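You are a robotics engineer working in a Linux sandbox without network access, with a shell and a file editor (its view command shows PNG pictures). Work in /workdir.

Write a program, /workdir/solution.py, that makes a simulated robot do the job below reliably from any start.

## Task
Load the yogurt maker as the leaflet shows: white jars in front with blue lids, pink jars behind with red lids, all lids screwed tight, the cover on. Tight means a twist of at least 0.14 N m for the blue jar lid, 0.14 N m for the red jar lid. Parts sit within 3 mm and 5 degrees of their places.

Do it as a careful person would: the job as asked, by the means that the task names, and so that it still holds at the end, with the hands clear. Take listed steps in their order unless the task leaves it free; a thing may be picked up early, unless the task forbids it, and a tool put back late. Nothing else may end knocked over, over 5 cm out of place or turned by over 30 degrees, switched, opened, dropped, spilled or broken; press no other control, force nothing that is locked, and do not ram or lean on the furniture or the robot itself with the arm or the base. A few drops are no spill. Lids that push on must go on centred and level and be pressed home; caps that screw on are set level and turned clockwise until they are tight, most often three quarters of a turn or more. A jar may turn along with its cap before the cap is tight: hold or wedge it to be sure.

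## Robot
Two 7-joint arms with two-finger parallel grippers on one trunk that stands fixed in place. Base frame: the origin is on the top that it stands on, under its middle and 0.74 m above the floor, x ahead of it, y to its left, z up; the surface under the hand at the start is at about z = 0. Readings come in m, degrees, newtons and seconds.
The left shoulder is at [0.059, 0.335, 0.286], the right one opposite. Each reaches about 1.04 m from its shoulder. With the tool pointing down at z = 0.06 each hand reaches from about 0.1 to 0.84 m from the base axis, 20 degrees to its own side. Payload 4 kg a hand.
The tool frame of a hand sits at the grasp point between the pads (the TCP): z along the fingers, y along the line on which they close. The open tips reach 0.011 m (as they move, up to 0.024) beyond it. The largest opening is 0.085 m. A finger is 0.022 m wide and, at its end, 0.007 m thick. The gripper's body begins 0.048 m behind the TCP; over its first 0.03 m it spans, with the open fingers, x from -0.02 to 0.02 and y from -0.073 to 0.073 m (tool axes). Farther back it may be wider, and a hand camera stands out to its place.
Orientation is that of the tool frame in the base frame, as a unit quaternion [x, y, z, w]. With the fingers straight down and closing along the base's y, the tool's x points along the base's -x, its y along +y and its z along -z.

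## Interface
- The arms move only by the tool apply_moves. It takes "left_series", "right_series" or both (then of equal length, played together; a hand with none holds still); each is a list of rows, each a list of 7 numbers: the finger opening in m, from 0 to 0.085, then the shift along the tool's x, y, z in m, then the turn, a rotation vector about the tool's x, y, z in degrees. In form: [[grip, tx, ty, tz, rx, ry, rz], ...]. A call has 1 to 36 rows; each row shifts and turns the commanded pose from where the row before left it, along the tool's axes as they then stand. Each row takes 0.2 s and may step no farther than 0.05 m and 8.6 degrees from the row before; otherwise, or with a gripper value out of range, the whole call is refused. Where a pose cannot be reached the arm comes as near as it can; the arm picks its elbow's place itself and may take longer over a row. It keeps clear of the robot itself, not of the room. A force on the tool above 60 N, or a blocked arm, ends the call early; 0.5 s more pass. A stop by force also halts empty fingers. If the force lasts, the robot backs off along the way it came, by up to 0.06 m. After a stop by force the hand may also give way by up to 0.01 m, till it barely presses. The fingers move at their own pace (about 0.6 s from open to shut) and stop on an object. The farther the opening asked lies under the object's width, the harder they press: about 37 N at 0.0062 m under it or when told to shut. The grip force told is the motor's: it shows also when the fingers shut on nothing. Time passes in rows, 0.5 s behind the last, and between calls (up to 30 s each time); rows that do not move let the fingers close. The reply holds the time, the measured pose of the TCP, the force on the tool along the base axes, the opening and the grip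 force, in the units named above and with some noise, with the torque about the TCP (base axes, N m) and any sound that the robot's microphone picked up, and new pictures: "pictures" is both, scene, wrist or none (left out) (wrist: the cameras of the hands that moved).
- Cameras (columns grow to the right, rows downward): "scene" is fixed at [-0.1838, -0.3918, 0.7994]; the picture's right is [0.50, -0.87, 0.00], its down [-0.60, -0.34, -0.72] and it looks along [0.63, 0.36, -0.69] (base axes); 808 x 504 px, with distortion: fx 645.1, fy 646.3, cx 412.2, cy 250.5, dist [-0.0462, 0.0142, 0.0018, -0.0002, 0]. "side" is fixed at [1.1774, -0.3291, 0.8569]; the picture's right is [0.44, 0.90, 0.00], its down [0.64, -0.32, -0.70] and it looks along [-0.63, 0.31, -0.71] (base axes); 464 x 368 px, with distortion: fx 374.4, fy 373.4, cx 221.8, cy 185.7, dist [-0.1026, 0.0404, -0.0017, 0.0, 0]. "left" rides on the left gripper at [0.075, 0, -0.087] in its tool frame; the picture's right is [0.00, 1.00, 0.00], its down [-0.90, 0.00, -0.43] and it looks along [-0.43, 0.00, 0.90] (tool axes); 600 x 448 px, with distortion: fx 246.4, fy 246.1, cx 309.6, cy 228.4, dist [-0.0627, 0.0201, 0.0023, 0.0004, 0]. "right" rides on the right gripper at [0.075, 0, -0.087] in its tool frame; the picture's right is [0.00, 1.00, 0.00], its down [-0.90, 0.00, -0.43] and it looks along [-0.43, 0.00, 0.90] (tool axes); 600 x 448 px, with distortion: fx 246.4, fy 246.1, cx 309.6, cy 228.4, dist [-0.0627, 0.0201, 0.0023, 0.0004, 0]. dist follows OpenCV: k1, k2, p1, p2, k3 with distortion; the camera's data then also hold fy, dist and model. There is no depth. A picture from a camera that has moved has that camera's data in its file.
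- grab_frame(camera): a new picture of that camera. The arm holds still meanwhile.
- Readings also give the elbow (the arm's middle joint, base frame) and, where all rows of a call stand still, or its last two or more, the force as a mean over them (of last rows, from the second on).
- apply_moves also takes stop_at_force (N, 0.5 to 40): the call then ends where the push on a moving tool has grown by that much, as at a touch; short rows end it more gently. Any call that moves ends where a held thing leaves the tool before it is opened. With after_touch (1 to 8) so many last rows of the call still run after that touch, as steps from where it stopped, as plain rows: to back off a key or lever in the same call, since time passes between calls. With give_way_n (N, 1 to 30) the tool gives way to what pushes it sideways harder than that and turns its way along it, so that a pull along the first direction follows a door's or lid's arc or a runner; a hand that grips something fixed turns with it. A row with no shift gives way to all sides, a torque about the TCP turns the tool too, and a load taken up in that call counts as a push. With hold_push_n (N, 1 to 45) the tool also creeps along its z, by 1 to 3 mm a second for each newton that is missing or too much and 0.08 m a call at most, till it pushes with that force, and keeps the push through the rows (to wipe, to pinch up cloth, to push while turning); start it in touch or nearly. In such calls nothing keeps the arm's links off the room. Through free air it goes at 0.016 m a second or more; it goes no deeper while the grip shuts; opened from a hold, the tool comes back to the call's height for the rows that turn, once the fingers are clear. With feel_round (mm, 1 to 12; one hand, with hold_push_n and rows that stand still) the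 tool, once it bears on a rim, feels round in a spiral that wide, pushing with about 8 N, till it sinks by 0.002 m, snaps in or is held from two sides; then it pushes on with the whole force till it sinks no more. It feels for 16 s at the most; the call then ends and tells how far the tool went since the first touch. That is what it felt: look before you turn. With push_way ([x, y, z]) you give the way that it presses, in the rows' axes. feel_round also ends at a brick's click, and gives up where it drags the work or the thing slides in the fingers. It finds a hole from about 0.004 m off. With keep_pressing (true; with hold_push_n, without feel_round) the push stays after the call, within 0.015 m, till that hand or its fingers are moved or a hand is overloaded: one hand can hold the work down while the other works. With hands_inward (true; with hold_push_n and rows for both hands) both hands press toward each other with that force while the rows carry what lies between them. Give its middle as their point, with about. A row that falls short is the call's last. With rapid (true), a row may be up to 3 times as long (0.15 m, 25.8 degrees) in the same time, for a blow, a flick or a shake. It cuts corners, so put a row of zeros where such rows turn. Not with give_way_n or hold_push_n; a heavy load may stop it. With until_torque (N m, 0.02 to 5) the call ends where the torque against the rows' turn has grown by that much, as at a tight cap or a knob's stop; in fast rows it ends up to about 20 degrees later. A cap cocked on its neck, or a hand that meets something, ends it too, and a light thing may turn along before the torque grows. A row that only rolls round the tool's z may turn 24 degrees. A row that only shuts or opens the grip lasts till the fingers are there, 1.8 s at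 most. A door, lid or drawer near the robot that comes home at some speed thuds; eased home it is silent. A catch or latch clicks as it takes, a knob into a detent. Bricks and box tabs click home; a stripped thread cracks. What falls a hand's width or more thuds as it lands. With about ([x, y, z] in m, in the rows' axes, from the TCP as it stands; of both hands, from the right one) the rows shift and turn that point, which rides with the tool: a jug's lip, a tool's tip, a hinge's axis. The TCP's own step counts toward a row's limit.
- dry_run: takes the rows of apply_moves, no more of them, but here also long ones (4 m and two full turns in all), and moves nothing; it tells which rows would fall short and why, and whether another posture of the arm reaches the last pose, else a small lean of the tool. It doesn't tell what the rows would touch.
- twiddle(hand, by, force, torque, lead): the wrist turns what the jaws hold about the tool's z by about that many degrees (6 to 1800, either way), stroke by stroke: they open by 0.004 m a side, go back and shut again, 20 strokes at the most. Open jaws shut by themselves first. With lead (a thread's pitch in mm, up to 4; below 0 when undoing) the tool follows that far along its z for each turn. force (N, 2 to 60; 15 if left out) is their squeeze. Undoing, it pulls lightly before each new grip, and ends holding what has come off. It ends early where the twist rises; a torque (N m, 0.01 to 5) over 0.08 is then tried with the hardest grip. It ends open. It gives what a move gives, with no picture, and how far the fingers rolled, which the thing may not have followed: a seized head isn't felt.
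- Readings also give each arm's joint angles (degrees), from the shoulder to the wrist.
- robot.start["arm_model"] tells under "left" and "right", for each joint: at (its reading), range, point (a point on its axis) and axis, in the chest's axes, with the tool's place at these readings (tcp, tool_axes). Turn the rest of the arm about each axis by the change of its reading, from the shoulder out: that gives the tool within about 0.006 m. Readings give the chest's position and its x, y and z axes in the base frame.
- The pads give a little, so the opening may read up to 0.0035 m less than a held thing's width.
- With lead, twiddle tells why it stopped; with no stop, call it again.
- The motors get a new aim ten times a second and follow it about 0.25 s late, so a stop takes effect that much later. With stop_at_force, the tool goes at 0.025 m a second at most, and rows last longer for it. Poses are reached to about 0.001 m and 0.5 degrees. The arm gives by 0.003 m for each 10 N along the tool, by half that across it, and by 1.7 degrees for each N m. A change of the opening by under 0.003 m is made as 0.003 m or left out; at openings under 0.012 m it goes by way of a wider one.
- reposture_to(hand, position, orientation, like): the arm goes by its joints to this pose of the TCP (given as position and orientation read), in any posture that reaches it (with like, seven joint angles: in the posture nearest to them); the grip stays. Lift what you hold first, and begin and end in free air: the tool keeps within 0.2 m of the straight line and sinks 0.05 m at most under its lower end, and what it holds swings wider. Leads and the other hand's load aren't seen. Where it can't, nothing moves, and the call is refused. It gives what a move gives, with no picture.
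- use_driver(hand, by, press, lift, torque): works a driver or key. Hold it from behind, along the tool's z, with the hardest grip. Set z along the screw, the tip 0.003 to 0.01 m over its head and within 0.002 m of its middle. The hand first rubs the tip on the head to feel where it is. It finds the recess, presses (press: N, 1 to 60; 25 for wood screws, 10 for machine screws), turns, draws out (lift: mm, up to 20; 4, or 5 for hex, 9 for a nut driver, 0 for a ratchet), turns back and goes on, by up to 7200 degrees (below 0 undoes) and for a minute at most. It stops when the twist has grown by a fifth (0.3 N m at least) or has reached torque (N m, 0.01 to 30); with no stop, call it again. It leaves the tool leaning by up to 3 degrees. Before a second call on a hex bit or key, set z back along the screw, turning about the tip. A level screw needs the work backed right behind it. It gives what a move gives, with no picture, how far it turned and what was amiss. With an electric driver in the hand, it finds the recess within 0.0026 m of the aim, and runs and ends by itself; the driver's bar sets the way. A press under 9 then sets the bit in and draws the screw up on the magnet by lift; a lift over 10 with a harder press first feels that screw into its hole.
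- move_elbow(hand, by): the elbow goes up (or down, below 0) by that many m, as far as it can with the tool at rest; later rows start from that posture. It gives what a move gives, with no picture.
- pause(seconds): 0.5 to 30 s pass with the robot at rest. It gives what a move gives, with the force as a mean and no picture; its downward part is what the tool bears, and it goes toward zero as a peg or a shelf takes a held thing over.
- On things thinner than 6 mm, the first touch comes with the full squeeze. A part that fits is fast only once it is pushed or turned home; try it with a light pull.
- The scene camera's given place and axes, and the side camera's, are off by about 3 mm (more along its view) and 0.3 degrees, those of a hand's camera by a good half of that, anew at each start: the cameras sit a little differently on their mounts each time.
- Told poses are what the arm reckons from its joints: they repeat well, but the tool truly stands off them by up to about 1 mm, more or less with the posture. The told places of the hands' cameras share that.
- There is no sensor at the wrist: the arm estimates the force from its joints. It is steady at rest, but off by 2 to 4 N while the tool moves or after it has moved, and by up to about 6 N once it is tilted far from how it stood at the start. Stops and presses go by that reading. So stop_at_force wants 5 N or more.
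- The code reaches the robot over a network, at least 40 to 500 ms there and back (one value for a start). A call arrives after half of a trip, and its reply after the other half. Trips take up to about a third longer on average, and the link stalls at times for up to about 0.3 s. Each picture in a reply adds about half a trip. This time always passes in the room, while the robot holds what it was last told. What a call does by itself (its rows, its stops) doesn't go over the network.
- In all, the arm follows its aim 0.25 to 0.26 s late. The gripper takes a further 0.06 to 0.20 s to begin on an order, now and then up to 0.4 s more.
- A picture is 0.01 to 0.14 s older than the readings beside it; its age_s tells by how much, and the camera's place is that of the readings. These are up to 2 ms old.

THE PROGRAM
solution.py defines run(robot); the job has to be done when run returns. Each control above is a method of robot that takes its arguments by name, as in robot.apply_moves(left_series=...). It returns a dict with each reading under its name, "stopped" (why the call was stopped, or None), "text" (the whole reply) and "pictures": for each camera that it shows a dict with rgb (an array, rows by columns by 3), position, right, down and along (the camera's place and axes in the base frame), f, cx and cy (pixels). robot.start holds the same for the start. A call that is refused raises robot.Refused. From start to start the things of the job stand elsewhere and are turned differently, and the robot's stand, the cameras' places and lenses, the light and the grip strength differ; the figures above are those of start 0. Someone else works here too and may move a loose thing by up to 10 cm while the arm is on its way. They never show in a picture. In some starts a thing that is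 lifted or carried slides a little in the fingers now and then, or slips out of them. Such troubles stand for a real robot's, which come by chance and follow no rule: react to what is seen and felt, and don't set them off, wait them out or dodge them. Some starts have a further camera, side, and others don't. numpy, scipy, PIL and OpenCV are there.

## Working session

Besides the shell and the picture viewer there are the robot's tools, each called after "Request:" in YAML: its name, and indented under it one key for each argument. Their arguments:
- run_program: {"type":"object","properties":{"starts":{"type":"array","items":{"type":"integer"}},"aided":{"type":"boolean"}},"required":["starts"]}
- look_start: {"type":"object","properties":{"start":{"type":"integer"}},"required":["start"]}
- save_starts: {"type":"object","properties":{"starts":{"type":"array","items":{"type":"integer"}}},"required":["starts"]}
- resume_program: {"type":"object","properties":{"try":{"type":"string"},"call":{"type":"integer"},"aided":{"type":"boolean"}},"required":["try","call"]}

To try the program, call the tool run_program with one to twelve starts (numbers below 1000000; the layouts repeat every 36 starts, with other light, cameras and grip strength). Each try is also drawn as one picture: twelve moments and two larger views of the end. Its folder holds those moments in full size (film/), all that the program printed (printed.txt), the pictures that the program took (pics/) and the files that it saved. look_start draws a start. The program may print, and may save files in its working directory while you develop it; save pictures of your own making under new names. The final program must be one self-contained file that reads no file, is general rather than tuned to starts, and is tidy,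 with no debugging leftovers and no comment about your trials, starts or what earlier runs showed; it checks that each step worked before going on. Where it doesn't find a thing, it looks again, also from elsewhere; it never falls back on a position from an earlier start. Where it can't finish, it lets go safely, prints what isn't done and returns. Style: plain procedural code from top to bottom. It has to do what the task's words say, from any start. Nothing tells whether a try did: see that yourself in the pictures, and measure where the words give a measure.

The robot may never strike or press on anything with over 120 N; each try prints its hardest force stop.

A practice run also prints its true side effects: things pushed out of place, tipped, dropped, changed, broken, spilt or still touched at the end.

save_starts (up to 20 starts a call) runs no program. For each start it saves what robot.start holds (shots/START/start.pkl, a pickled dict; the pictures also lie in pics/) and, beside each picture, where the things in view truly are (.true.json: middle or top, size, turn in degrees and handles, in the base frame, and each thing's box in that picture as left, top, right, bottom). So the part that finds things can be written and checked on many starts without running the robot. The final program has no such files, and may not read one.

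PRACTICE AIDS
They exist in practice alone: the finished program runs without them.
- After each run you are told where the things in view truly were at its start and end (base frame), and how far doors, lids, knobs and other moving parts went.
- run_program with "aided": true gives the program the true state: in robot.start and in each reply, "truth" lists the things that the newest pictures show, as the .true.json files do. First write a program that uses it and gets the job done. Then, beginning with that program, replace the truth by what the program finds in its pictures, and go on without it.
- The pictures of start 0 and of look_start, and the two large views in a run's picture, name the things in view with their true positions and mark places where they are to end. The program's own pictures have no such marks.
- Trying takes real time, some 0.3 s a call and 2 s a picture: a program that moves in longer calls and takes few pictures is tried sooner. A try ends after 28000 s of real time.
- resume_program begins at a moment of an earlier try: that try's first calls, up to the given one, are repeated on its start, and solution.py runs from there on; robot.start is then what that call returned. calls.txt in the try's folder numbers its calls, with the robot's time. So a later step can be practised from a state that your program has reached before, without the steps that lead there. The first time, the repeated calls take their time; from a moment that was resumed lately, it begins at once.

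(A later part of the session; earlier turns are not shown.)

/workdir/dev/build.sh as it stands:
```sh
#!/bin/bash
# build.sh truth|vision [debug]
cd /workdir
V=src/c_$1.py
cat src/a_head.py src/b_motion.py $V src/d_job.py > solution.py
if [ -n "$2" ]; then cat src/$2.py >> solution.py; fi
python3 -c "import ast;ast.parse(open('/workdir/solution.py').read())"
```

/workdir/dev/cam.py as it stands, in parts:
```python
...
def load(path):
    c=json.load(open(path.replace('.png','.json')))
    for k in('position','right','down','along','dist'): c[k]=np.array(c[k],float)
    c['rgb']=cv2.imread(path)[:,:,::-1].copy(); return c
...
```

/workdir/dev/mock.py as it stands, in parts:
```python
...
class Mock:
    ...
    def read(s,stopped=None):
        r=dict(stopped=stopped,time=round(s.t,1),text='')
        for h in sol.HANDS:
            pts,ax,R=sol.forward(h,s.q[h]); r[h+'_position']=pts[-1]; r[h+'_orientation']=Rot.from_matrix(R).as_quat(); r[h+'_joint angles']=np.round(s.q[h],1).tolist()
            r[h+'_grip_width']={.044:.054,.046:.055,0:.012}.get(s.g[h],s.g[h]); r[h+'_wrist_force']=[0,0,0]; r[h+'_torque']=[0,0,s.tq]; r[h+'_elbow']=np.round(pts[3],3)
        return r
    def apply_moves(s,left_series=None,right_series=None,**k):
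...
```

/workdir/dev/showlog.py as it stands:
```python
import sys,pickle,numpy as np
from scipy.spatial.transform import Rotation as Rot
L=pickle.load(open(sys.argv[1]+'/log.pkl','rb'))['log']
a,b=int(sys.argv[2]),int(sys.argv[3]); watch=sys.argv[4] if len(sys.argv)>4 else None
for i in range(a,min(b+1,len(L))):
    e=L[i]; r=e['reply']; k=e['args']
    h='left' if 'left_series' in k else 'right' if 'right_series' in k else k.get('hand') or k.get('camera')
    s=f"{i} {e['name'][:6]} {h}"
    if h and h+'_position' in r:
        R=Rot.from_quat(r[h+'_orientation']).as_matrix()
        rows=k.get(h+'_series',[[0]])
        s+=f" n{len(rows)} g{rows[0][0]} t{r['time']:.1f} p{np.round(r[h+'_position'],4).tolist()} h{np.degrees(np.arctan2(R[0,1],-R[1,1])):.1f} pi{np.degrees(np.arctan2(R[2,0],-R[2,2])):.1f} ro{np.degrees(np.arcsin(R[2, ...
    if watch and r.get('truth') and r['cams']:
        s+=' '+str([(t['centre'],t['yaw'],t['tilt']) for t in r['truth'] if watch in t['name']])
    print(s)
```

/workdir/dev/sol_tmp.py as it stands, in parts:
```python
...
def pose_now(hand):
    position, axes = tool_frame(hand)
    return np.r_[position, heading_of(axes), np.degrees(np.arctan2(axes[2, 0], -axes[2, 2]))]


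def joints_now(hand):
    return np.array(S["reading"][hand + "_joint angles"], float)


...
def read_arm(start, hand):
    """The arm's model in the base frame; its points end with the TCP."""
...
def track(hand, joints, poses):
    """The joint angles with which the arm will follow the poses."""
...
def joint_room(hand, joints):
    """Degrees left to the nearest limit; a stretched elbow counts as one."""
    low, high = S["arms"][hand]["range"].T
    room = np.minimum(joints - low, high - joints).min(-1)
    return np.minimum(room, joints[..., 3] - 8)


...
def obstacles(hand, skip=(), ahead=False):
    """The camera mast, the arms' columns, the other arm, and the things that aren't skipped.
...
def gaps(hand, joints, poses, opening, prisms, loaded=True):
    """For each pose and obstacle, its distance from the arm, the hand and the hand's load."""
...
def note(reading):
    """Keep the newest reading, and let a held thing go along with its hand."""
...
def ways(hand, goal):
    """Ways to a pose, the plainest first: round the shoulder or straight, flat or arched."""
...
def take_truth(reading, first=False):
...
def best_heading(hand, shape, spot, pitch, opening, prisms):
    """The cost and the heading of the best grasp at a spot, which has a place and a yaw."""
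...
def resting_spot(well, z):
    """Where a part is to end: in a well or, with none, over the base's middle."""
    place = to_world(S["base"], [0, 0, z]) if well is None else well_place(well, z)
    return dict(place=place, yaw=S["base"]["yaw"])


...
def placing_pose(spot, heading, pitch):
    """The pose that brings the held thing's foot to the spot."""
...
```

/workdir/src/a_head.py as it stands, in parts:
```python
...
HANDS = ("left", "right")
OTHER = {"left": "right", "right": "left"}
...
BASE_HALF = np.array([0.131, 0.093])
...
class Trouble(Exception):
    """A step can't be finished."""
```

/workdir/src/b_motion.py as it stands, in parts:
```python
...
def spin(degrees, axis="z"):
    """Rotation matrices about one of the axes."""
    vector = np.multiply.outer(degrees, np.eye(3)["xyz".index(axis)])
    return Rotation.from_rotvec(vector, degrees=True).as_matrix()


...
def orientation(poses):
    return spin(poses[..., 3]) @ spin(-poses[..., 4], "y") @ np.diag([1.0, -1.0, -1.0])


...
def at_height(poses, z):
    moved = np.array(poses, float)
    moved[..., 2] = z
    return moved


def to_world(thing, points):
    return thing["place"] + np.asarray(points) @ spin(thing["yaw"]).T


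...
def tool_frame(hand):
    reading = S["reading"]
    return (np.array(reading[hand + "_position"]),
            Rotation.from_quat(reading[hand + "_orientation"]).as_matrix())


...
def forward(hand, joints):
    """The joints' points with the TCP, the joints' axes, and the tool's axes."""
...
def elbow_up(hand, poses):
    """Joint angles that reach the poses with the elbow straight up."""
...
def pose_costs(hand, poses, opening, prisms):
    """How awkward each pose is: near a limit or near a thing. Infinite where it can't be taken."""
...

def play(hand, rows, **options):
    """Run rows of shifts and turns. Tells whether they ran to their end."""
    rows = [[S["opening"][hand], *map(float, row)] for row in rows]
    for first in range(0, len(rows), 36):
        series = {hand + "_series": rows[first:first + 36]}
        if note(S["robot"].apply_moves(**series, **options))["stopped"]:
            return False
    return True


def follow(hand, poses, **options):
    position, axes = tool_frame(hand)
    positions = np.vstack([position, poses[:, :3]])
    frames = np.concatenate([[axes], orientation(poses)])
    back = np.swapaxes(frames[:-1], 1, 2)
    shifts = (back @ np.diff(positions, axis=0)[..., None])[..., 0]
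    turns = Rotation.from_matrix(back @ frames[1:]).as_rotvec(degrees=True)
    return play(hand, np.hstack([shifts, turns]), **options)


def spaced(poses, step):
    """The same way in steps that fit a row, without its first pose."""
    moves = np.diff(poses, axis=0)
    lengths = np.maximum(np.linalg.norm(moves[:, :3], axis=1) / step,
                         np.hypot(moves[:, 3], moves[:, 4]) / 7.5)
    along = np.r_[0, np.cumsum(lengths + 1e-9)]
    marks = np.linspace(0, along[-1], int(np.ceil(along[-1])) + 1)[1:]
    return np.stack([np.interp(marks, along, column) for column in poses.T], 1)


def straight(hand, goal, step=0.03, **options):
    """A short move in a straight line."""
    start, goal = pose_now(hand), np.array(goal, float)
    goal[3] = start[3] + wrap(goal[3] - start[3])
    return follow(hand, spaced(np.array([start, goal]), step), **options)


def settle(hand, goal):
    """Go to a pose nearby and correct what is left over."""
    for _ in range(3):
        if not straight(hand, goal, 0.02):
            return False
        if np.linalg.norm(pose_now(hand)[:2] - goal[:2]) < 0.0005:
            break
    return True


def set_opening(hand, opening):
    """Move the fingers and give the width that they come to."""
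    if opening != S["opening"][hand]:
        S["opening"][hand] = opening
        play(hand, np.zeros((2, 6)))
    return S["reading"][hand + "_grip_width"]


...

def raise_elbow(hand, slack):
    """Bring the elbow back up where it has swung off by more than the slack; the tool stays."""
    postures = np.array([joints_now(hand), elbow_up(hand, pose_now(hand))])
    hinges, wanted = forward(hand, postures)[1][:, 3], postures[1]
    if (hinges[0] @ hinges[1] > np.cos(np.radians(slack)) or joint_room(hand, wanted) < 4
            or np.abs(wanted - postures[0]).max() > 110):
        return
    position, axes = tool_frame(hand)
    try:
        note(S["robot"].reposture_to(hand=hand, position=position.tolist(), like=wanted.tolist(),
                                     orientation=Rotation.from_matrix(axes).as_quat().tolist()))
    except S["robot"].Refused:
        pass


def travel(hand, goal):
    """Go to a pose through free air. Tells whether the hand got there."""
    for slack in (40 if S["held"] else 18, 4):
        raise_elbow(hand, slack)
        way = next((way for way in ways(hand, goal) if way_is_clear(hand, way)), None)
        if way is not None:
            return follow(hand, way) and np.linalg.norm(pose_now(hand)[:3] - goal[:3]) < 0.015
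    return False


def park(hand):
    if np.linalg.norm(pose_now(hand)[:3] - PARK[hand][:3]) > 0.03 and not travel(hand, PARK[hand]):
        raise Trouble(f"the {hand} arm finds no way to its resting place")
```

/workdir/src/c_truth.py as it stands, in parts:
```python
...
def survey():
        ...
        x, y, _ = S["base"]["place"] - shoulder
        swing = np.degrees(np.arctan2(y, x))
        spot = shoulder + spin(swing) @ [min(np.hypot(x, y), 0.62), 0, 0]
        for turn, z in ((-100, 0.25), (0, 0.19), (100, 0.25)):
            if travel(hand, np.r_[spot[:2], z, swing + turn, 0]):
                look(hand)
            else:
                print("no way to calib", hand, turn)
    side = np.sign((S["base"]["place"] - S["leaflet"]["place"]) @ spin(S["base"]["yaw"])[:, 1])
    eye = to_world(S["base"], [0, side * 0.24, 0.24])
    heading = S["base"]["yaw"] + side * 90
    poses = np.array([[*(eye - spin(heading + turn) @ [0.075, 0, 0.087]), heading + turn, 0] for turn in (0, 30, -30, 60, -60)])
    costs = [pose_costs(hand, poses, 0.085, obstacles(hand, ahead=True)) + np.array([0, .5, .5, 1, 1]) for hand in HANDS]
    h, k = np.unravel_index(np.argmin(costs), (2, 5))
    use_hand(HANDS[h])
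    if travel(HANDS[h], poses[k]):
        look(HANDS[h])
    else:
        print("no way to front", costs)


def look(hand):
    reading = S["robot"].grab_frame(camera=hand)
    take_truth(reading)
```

```bash
cd /workdir; dev/build.sh truth; cp solution.py dev/sol_tmp.py; cat > dev/why8.py <<'EOF'
import sys,pickle,numpy as np
sys.path.insert(0,'dev'); import sol_tmp as s
D=pickle.load(open('runs/015_start8/log.pkl','rb')); L=D['log']
st=dict(L[0]['reply'],arm_model=D['arm_model'])
S=s.S; S.update(reading=st,things=[],held=None,leaflet=None,arms={h:s.read_arm(st,h) for h in s.HANDS},opening={'left':.063,'right':.044})
s.take_truth(st,True); S['leaflet']=[t for t in S['things'] if t['kind']=='leaflet'][0]
for e in L:
    if e['reply'].get('truth') and e['reply']['cams']: s.take_truth(e['reply'])
for e in L[-8:]:
    r=e['reply']; print(e['name'],r.get('right_position'),r.get('right_joint angles'),r.get('right_elbow'))
S['reading']=[e['reply'] for e in L if 'right_position' in e['reply']][-1]
th=min(S['things'],key=lambda t:np.linalg.norm(t['place']-[.263,.176,0]))
S['held']=dict(hand='right',thing=th,offset=L[-1]['held']['offset'],axes=L[-1]['held']['axes']); s.note(S['reading'])
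hand='right'
aimed=s.resting_spot(3,.018); cost,heading=s.best_heading(hand,'jar',aimed,0,.063,s.obstacles(hand))
goal=s.placing_pose(s.resting_spot(3,.104),heading,0); print(goal,S['leaflet'],S['base'])
for k,w in enumerate(s.ways(hand,goal)):
    q=np.vstack([s.joints_now(hand),s.track(hand,s.joints_now(hand),w)]); room=s.joint_room(hand,q); ob=s.obstacles(hand)
    near=s.gaps(hand,q,np.vstack([s.pose_now(hand),w]),.044,ob); bad=near-np.minimum(.004,near[0]-.002); i,j=np.unravel_index(bad.argmin(),bad.shape)
    print(k,'room %.0f@%d/%d'%(room.min(),room.argmin(),len(w)),np.round(q[-1]),'gap %.3f@%d ob%d'%(near[i,j],i,j),np.round(ob[j,:3],2))
EOF
python3 dev/why8.py
```

```text
apply_moves [0.2637, 0.1755, 0.1649] [58.9, 40.2, -16.5, 77.0, 12.0, 64.7, -26.3] [0.2041, -0.1019, 0.6091]
grab_frame None None None
apply_moves [0.2636, 0.1761, 0.1228] [58.8, 43.1, -16.1, 80.0, 12.5, 58.7, -26.6] [0.213, -0.088, 0.5941]
apply_moves [0.2626, 0.176, 0.0929] [59.3, 45.0, -15.2, 82.5, 13.2, 53.8, -27.9] [0.216, -0.0779, 0.5851]
apply_moves [0.2633, 0.1759, 0.0607] [60.0, 48.1, -14.4, 83.0, 14.1, 50.9, -28.1] [0.2211, -0.063, 0.5679]
apply_moves [0.2629, 0.1763, 0.0609] [60.0, 48.0, -14.4, 83.0, 14.1, 51.0, -28.2] [0.2211, -0.063, 0.5679]
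apply_moves [0.2628, 0.1759, 0.1638] [58.8, 40.0, -16.4, 77.5, 11.5, 63.9, -26.0] [0.204, -0.103, 0.609]
apply_moves [0.5241, 0.1264, 0.1651] [41.9, 54.7, -6.9, 45.8, 5.5, 79.8, -30.0] [0.319, -0.105, 0.53]
[ 0.52442914  0.12605062  0.16490074 47.          0.        ] {'kind': 'leaflet', 'place': array([0.523, 0.328, 0.   ]), 'yaw': -1.0, 'well': None, 'tilt': 0} {'kind': 'base', 'place': array([0.59 , 0.072, 0.   ]), 'yaw': -13.0, 'well': None, 'tilt': 0}
0 room 37@1/5 [ 40.  55. -13.  46.  11.  80.  -2.] gap 0.050@5 ob9 [0.59 0.07 0.  ]
1 room 37@1/5 [ 40.  55. -13.  46.  11.  80.  -2.] gap 0.050@5 ob9 [0.59 0.07 0.  ]
2 room 37@1/5 [ 40.  55. -13.  46.  11.  80.  -2.] gap 0.050@5 ob9 [0.59 0.07 0.  ]
3 room 37@1/5 [ 40.  55. -13.  46.  11.  80.  -2.] gap 0.050@5 ob9 [0.59 0.07 0.  ]
4 room 32@2/5 [ 40.  55. -12.  46.  10.  80.  -2.] gap 0.043@2 ob8 [0.39 0.31 0.58]
5 room 32@2/5 [ 40.  55. -12.  46.  10.  80.  -2.] gap 0.043@2 ob8 [0.39 0.31 0.58]
6 room 32@2/5 [ 40.  55. -12.  46.  10.  80.  -2.] gap 0.043@2 ob8 [0.39 0.31 0.58]
7 room 32@2/5 [ 40.  55. -12.  46.  10.  80.  -2.] gap 0.042@2 ob8 [0.39 0.31 0.58]
8 room 24@3/8 [ 40.  55. -12.  46.  10.  80.  -2.] gap 0.042@2 ob8 [0.39 0.31 0.58]
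9 room 24@3/8 [ 40.  55. -12.  46.  10.  80.  -2.] gap 0.042@2 ob8 [0.39 0.31 0.58]
10 room 24@3/8 [ 40.  55. -12.  46.  10.  80.  -2.] gap 0.042@2 ob8 [0.39 0.31 0.58]
11 room 24@3/8 [ 40.  55. -12.  46.  10.  80.  -2.] gap 0.042@2 ob8 [0.39 0.31 0.58]
12 room -26@6/14 [41. 55. -9. 46.  7. 80. -1.] gap 0.041@8 ob8 [0.39 0.31 0.58]
13 room -27@6/14 [41. 55. -9. 46.  7. 80. -1.] gap 0.041@8 ob8 [0.39 0.31 0.58]
14 room -26@6/14 [41. 55. -9. 46.  7. 80. -1.] gap 0.041@8 ob8 [0.39 0.31 0.58]
15 room -28@6/14 [41. 55. -8. 46.  7. 80. -1.] gap 0.041@8 ob8 [0.39 0.31 0.58]
16 room -253@10/20 [ 33.  88.  37. -45. -48. 126. -17.] gap -0.073@10 ob4 [ 0.06 -0.34  0.  ]
17 room -258@8/20 [ 40.  93.  11. -46. -15. 132.  -4.] gap -0.067@8 ob4 [ 0.06 -0.34  0.  ]
18 room -4318@18/20 [-3192.  1134.  2170. -4273.  1972.  1360.  1266.] gap -0.074@15 ob4 [ 0.06 -0.34  0.  ]
19 room -853@9/20 [ 213.  304.  -35. -767. -151.  443. -371.] gap -0.060@11 ob14 [ 0.32 -0.1   0.03]
```

```bash
cd /workdir; python3 dev/showlog.py runs/015_start8 80 100 | cut -c1-250; python3 - <<'EOF'
import pickle
L=pickle.load(open('/workdir/runs/015_start8/log.pkl','rb'))['log']
print(L[-1]['reply']['text'][:1500])
EOF
```

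```text
time: 136.2
left_position: [0.402, 0.3099, 0.5005]
left_orientation: [0.977, -0.034, 0.211, 0.007]
left_wrist_force: [0.1, 0.7, -1.0]
left_torque: [-0.28, -0.14, -0.15]
left_grip_width: 0.0629
left_grip_force: 0.0
left_joint angles: [25.6, -13.2, 15.4, 86.8, 6.0, 81.6, -5.5]
left_elbow: [-0.0228, 0.376, 0.696]
right_position: [0.5241, 0.1264, 0.1651]
right_orientation: [0.989, 0.147, -0.002, -0.002]
right_wrist_force: [-0.3, 0.8, -1.9]
right_torque: [0.0, 0.05, -0.23]
right_grip_width: 0.0467
right_grip_force: 19.9
right_joint angles: [41.9, 54.7, -6.9, 45.8, 5.5, 79.8, -30.0]
right_elbow: [0.319, -0.105, 0.53]
right joints allow a turn about the tool's z of: [160.0, -220.0]
chest position: [-0.0, 0.0001, 0.286]
chest axes: [[1.0, 0.0, 0.0], [0.0, 1.0, 0.0], [0.0, 0.0, 1.0]]
```

View /workdir/runs/015_start8/film.png

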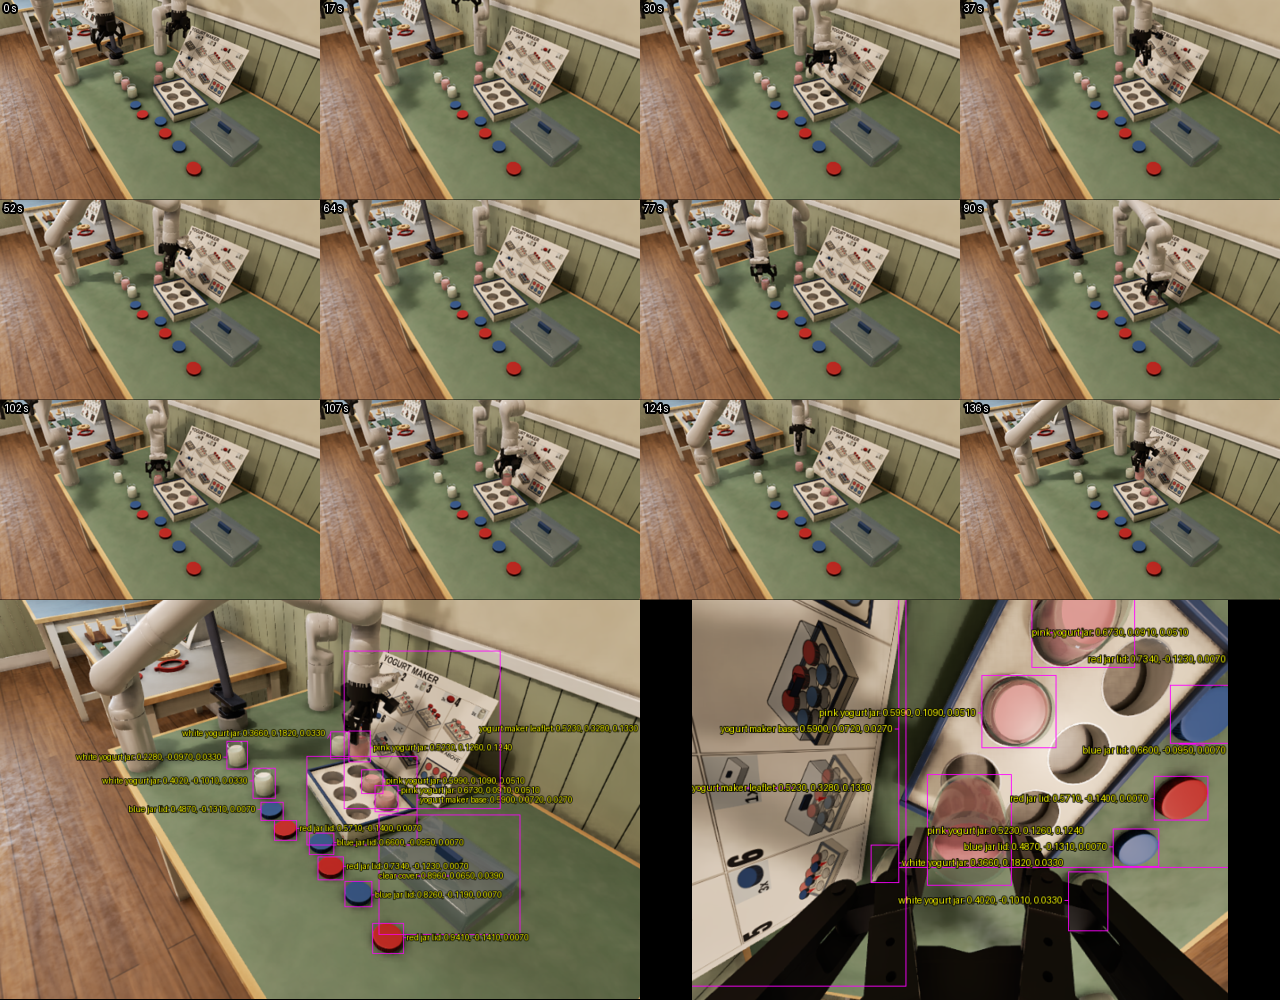

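```bash
cd /workdir; python3 - <<'EOF'
import re
p='src/b_motion.py'; s=open(p).read()
a=s.index('def play(hand'); b=s.index('def spaced(')
s=s[:a]+'''def play(hand, rows, **options):
    """Run rows of shifts and turns. Tells whether they ran to their end."""
    rows = [[S["opening"][hand], *map(float, row)] for row in rows]
    S["lag"][hand] = np.zeros(6)
    for first in range(0, len(rows), 36):
        series = {hand + "_series": rows[first:first + 36]}
        if note(S["robot"].apply_moves(**series, **options))["stopped"]:
            return False
    return True


def rows_through(hand, poses):
    """The rows that lead from where the tool stands through the poses."""
    position, axes = tool_frame(hand)
    positions = np.vstack([position, poses[:, :3]])
    frames = np.concatenate([[axes], orientation(poses)])
    back = np.swapaxes(frames[:-1], 1, 2)
    shifts = (back @ np.diff(positions, axis=0)[..., None])[..., 0]
    return np.hstack([shifts, Rotation.from_matrix(back @ frames[1:]).as_rotvec(degrees=True)])


def follow(hand, poses, **options):
    """Move through the poses. Rows count from the arm's last aim, which the tool lags behind."""
    rows = rows_through(hand, poses)
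    rows[0] -= S["lag"][hand]
    done = play(hand, rows, **options)
    lag = rows_through(hand, poses[-1:])[0]
    if done and np.linalg.norm(lag[:3]) < 0.002 and np.linalg.norm(lag[3:]) < 1:
        S["lag"][hand] = 0.7 * lag
    return done


'''+s[b:]
a=s.index('def settle('); b=s.index('def set_opening(')
s=s[:a]+'''def rise_to(hand, z):
    """Go straight up. Fingers that spring back from a push end a call early, so try again."""
    for _ in range(6):
        if straight(hand, at_height(pose_now(hand), z), 0.02):
            return
    raise Trouble(f"the {hand} hand is stuck")


'''+s[b:]
a=s.index('def raise_elbow('); b=s.index('def travel(')
s=s[:a]+'''def raise_elbow(hand, slack):
    """Bring the elbow back up where it has swung off by more than the slack; the tool stays."""
    postures = np.array([joints_now(hand), elbow_up(hand, pose_now(hand))])
    hinges = forward(hand, postures)[1][:, 3]
    if hinges[0] @ hinges[1] < np.cos(np.radians(slack)):
        note(S["robot"].move_elbow(hand=hand, by=0.4))
        S["lag"][hand] = np.zeros(6)


'''+s[b:]
s=s.replace("for slack in (40 if S[\"held\"] else 18, 4):","for slack in (14, 4):")
open(p,'w').write(s)
EOF
cat > src/probe1.py <<'EOF'


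def use_hand(hand):
    park(OTHER[hand])


def run(robot):
    S.clear()
    S.update(robot=robot, reading=robot.start, things=[], held=None, working=None, leaflet=None,
             arms={hand: read_arm(robot.start, hand) for hand in HANDS},
             opening={hand: 0.085 for hand in HANDS}, lag={hand: np.zeros(6) for hand in HANDS})
    try:
        survey()
    except Trouble as trouble:
        print("Not done:", trouble)
    print([S["reading"][h + "_joint angles"] for h in HANDS])
EOF
python3 - <<'EOF'
p='/workdir/src/c_truth.py'; s=open(p).read()
a=s.index('    side = np.sign('); b=s.index('def look(')
s=s[:a]+'''    side = np.sign((S["base"]["place"] - S["leaflet"]["place"]) @ spin(S["base"]["yaw"])[:, 1])
    wall = to_world(S["base"], [0, side * BASE_HALF[1], 0.025])
    poses, extra = [], []
    for turn in (0, 20, -20, 40, -40):
        for back, up in ((0.2, 0.2), (0.15, 0.22)):
            for pitch in (15, 0):
                heading = S["base"]["yaw"] + side * 90 + turn
                eye = wall + spin(heading) @ [back, 0, up]
                pose = np.r_[eye, heading, pitch]
                pose[:3] -= orientation(pose) @ [0.075, 0, -0.087]
                poses.append(pose); extra.append(abs(turn) / 20 + (back < 0.2) + (pitch == 0) * 0.5)
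    poses = np.array(poses)
    costs = [pose_costs(hand, poses, 0.085, obstacles(hand, ahead=True)) + extra for hand in HANDS]
    h, k = np.unravel_index(np.argmin(costs), (2, len(poses)))
    use_hand(HANDS[h])
    print("front look", HANDS[h], k, "%.1f" % np.min(costs))
    if travel(HANDS[h], poses[k]):
        look(HANDS[h])
    else:
        print("no way to front")


'''+s[b:]
open(p,'w').write(s)
EOF
cat src/a_head.py src/b_motion.py src/c_truth.py src/probe1.py src/log.py > solution.py
```

```text
(no output)
```

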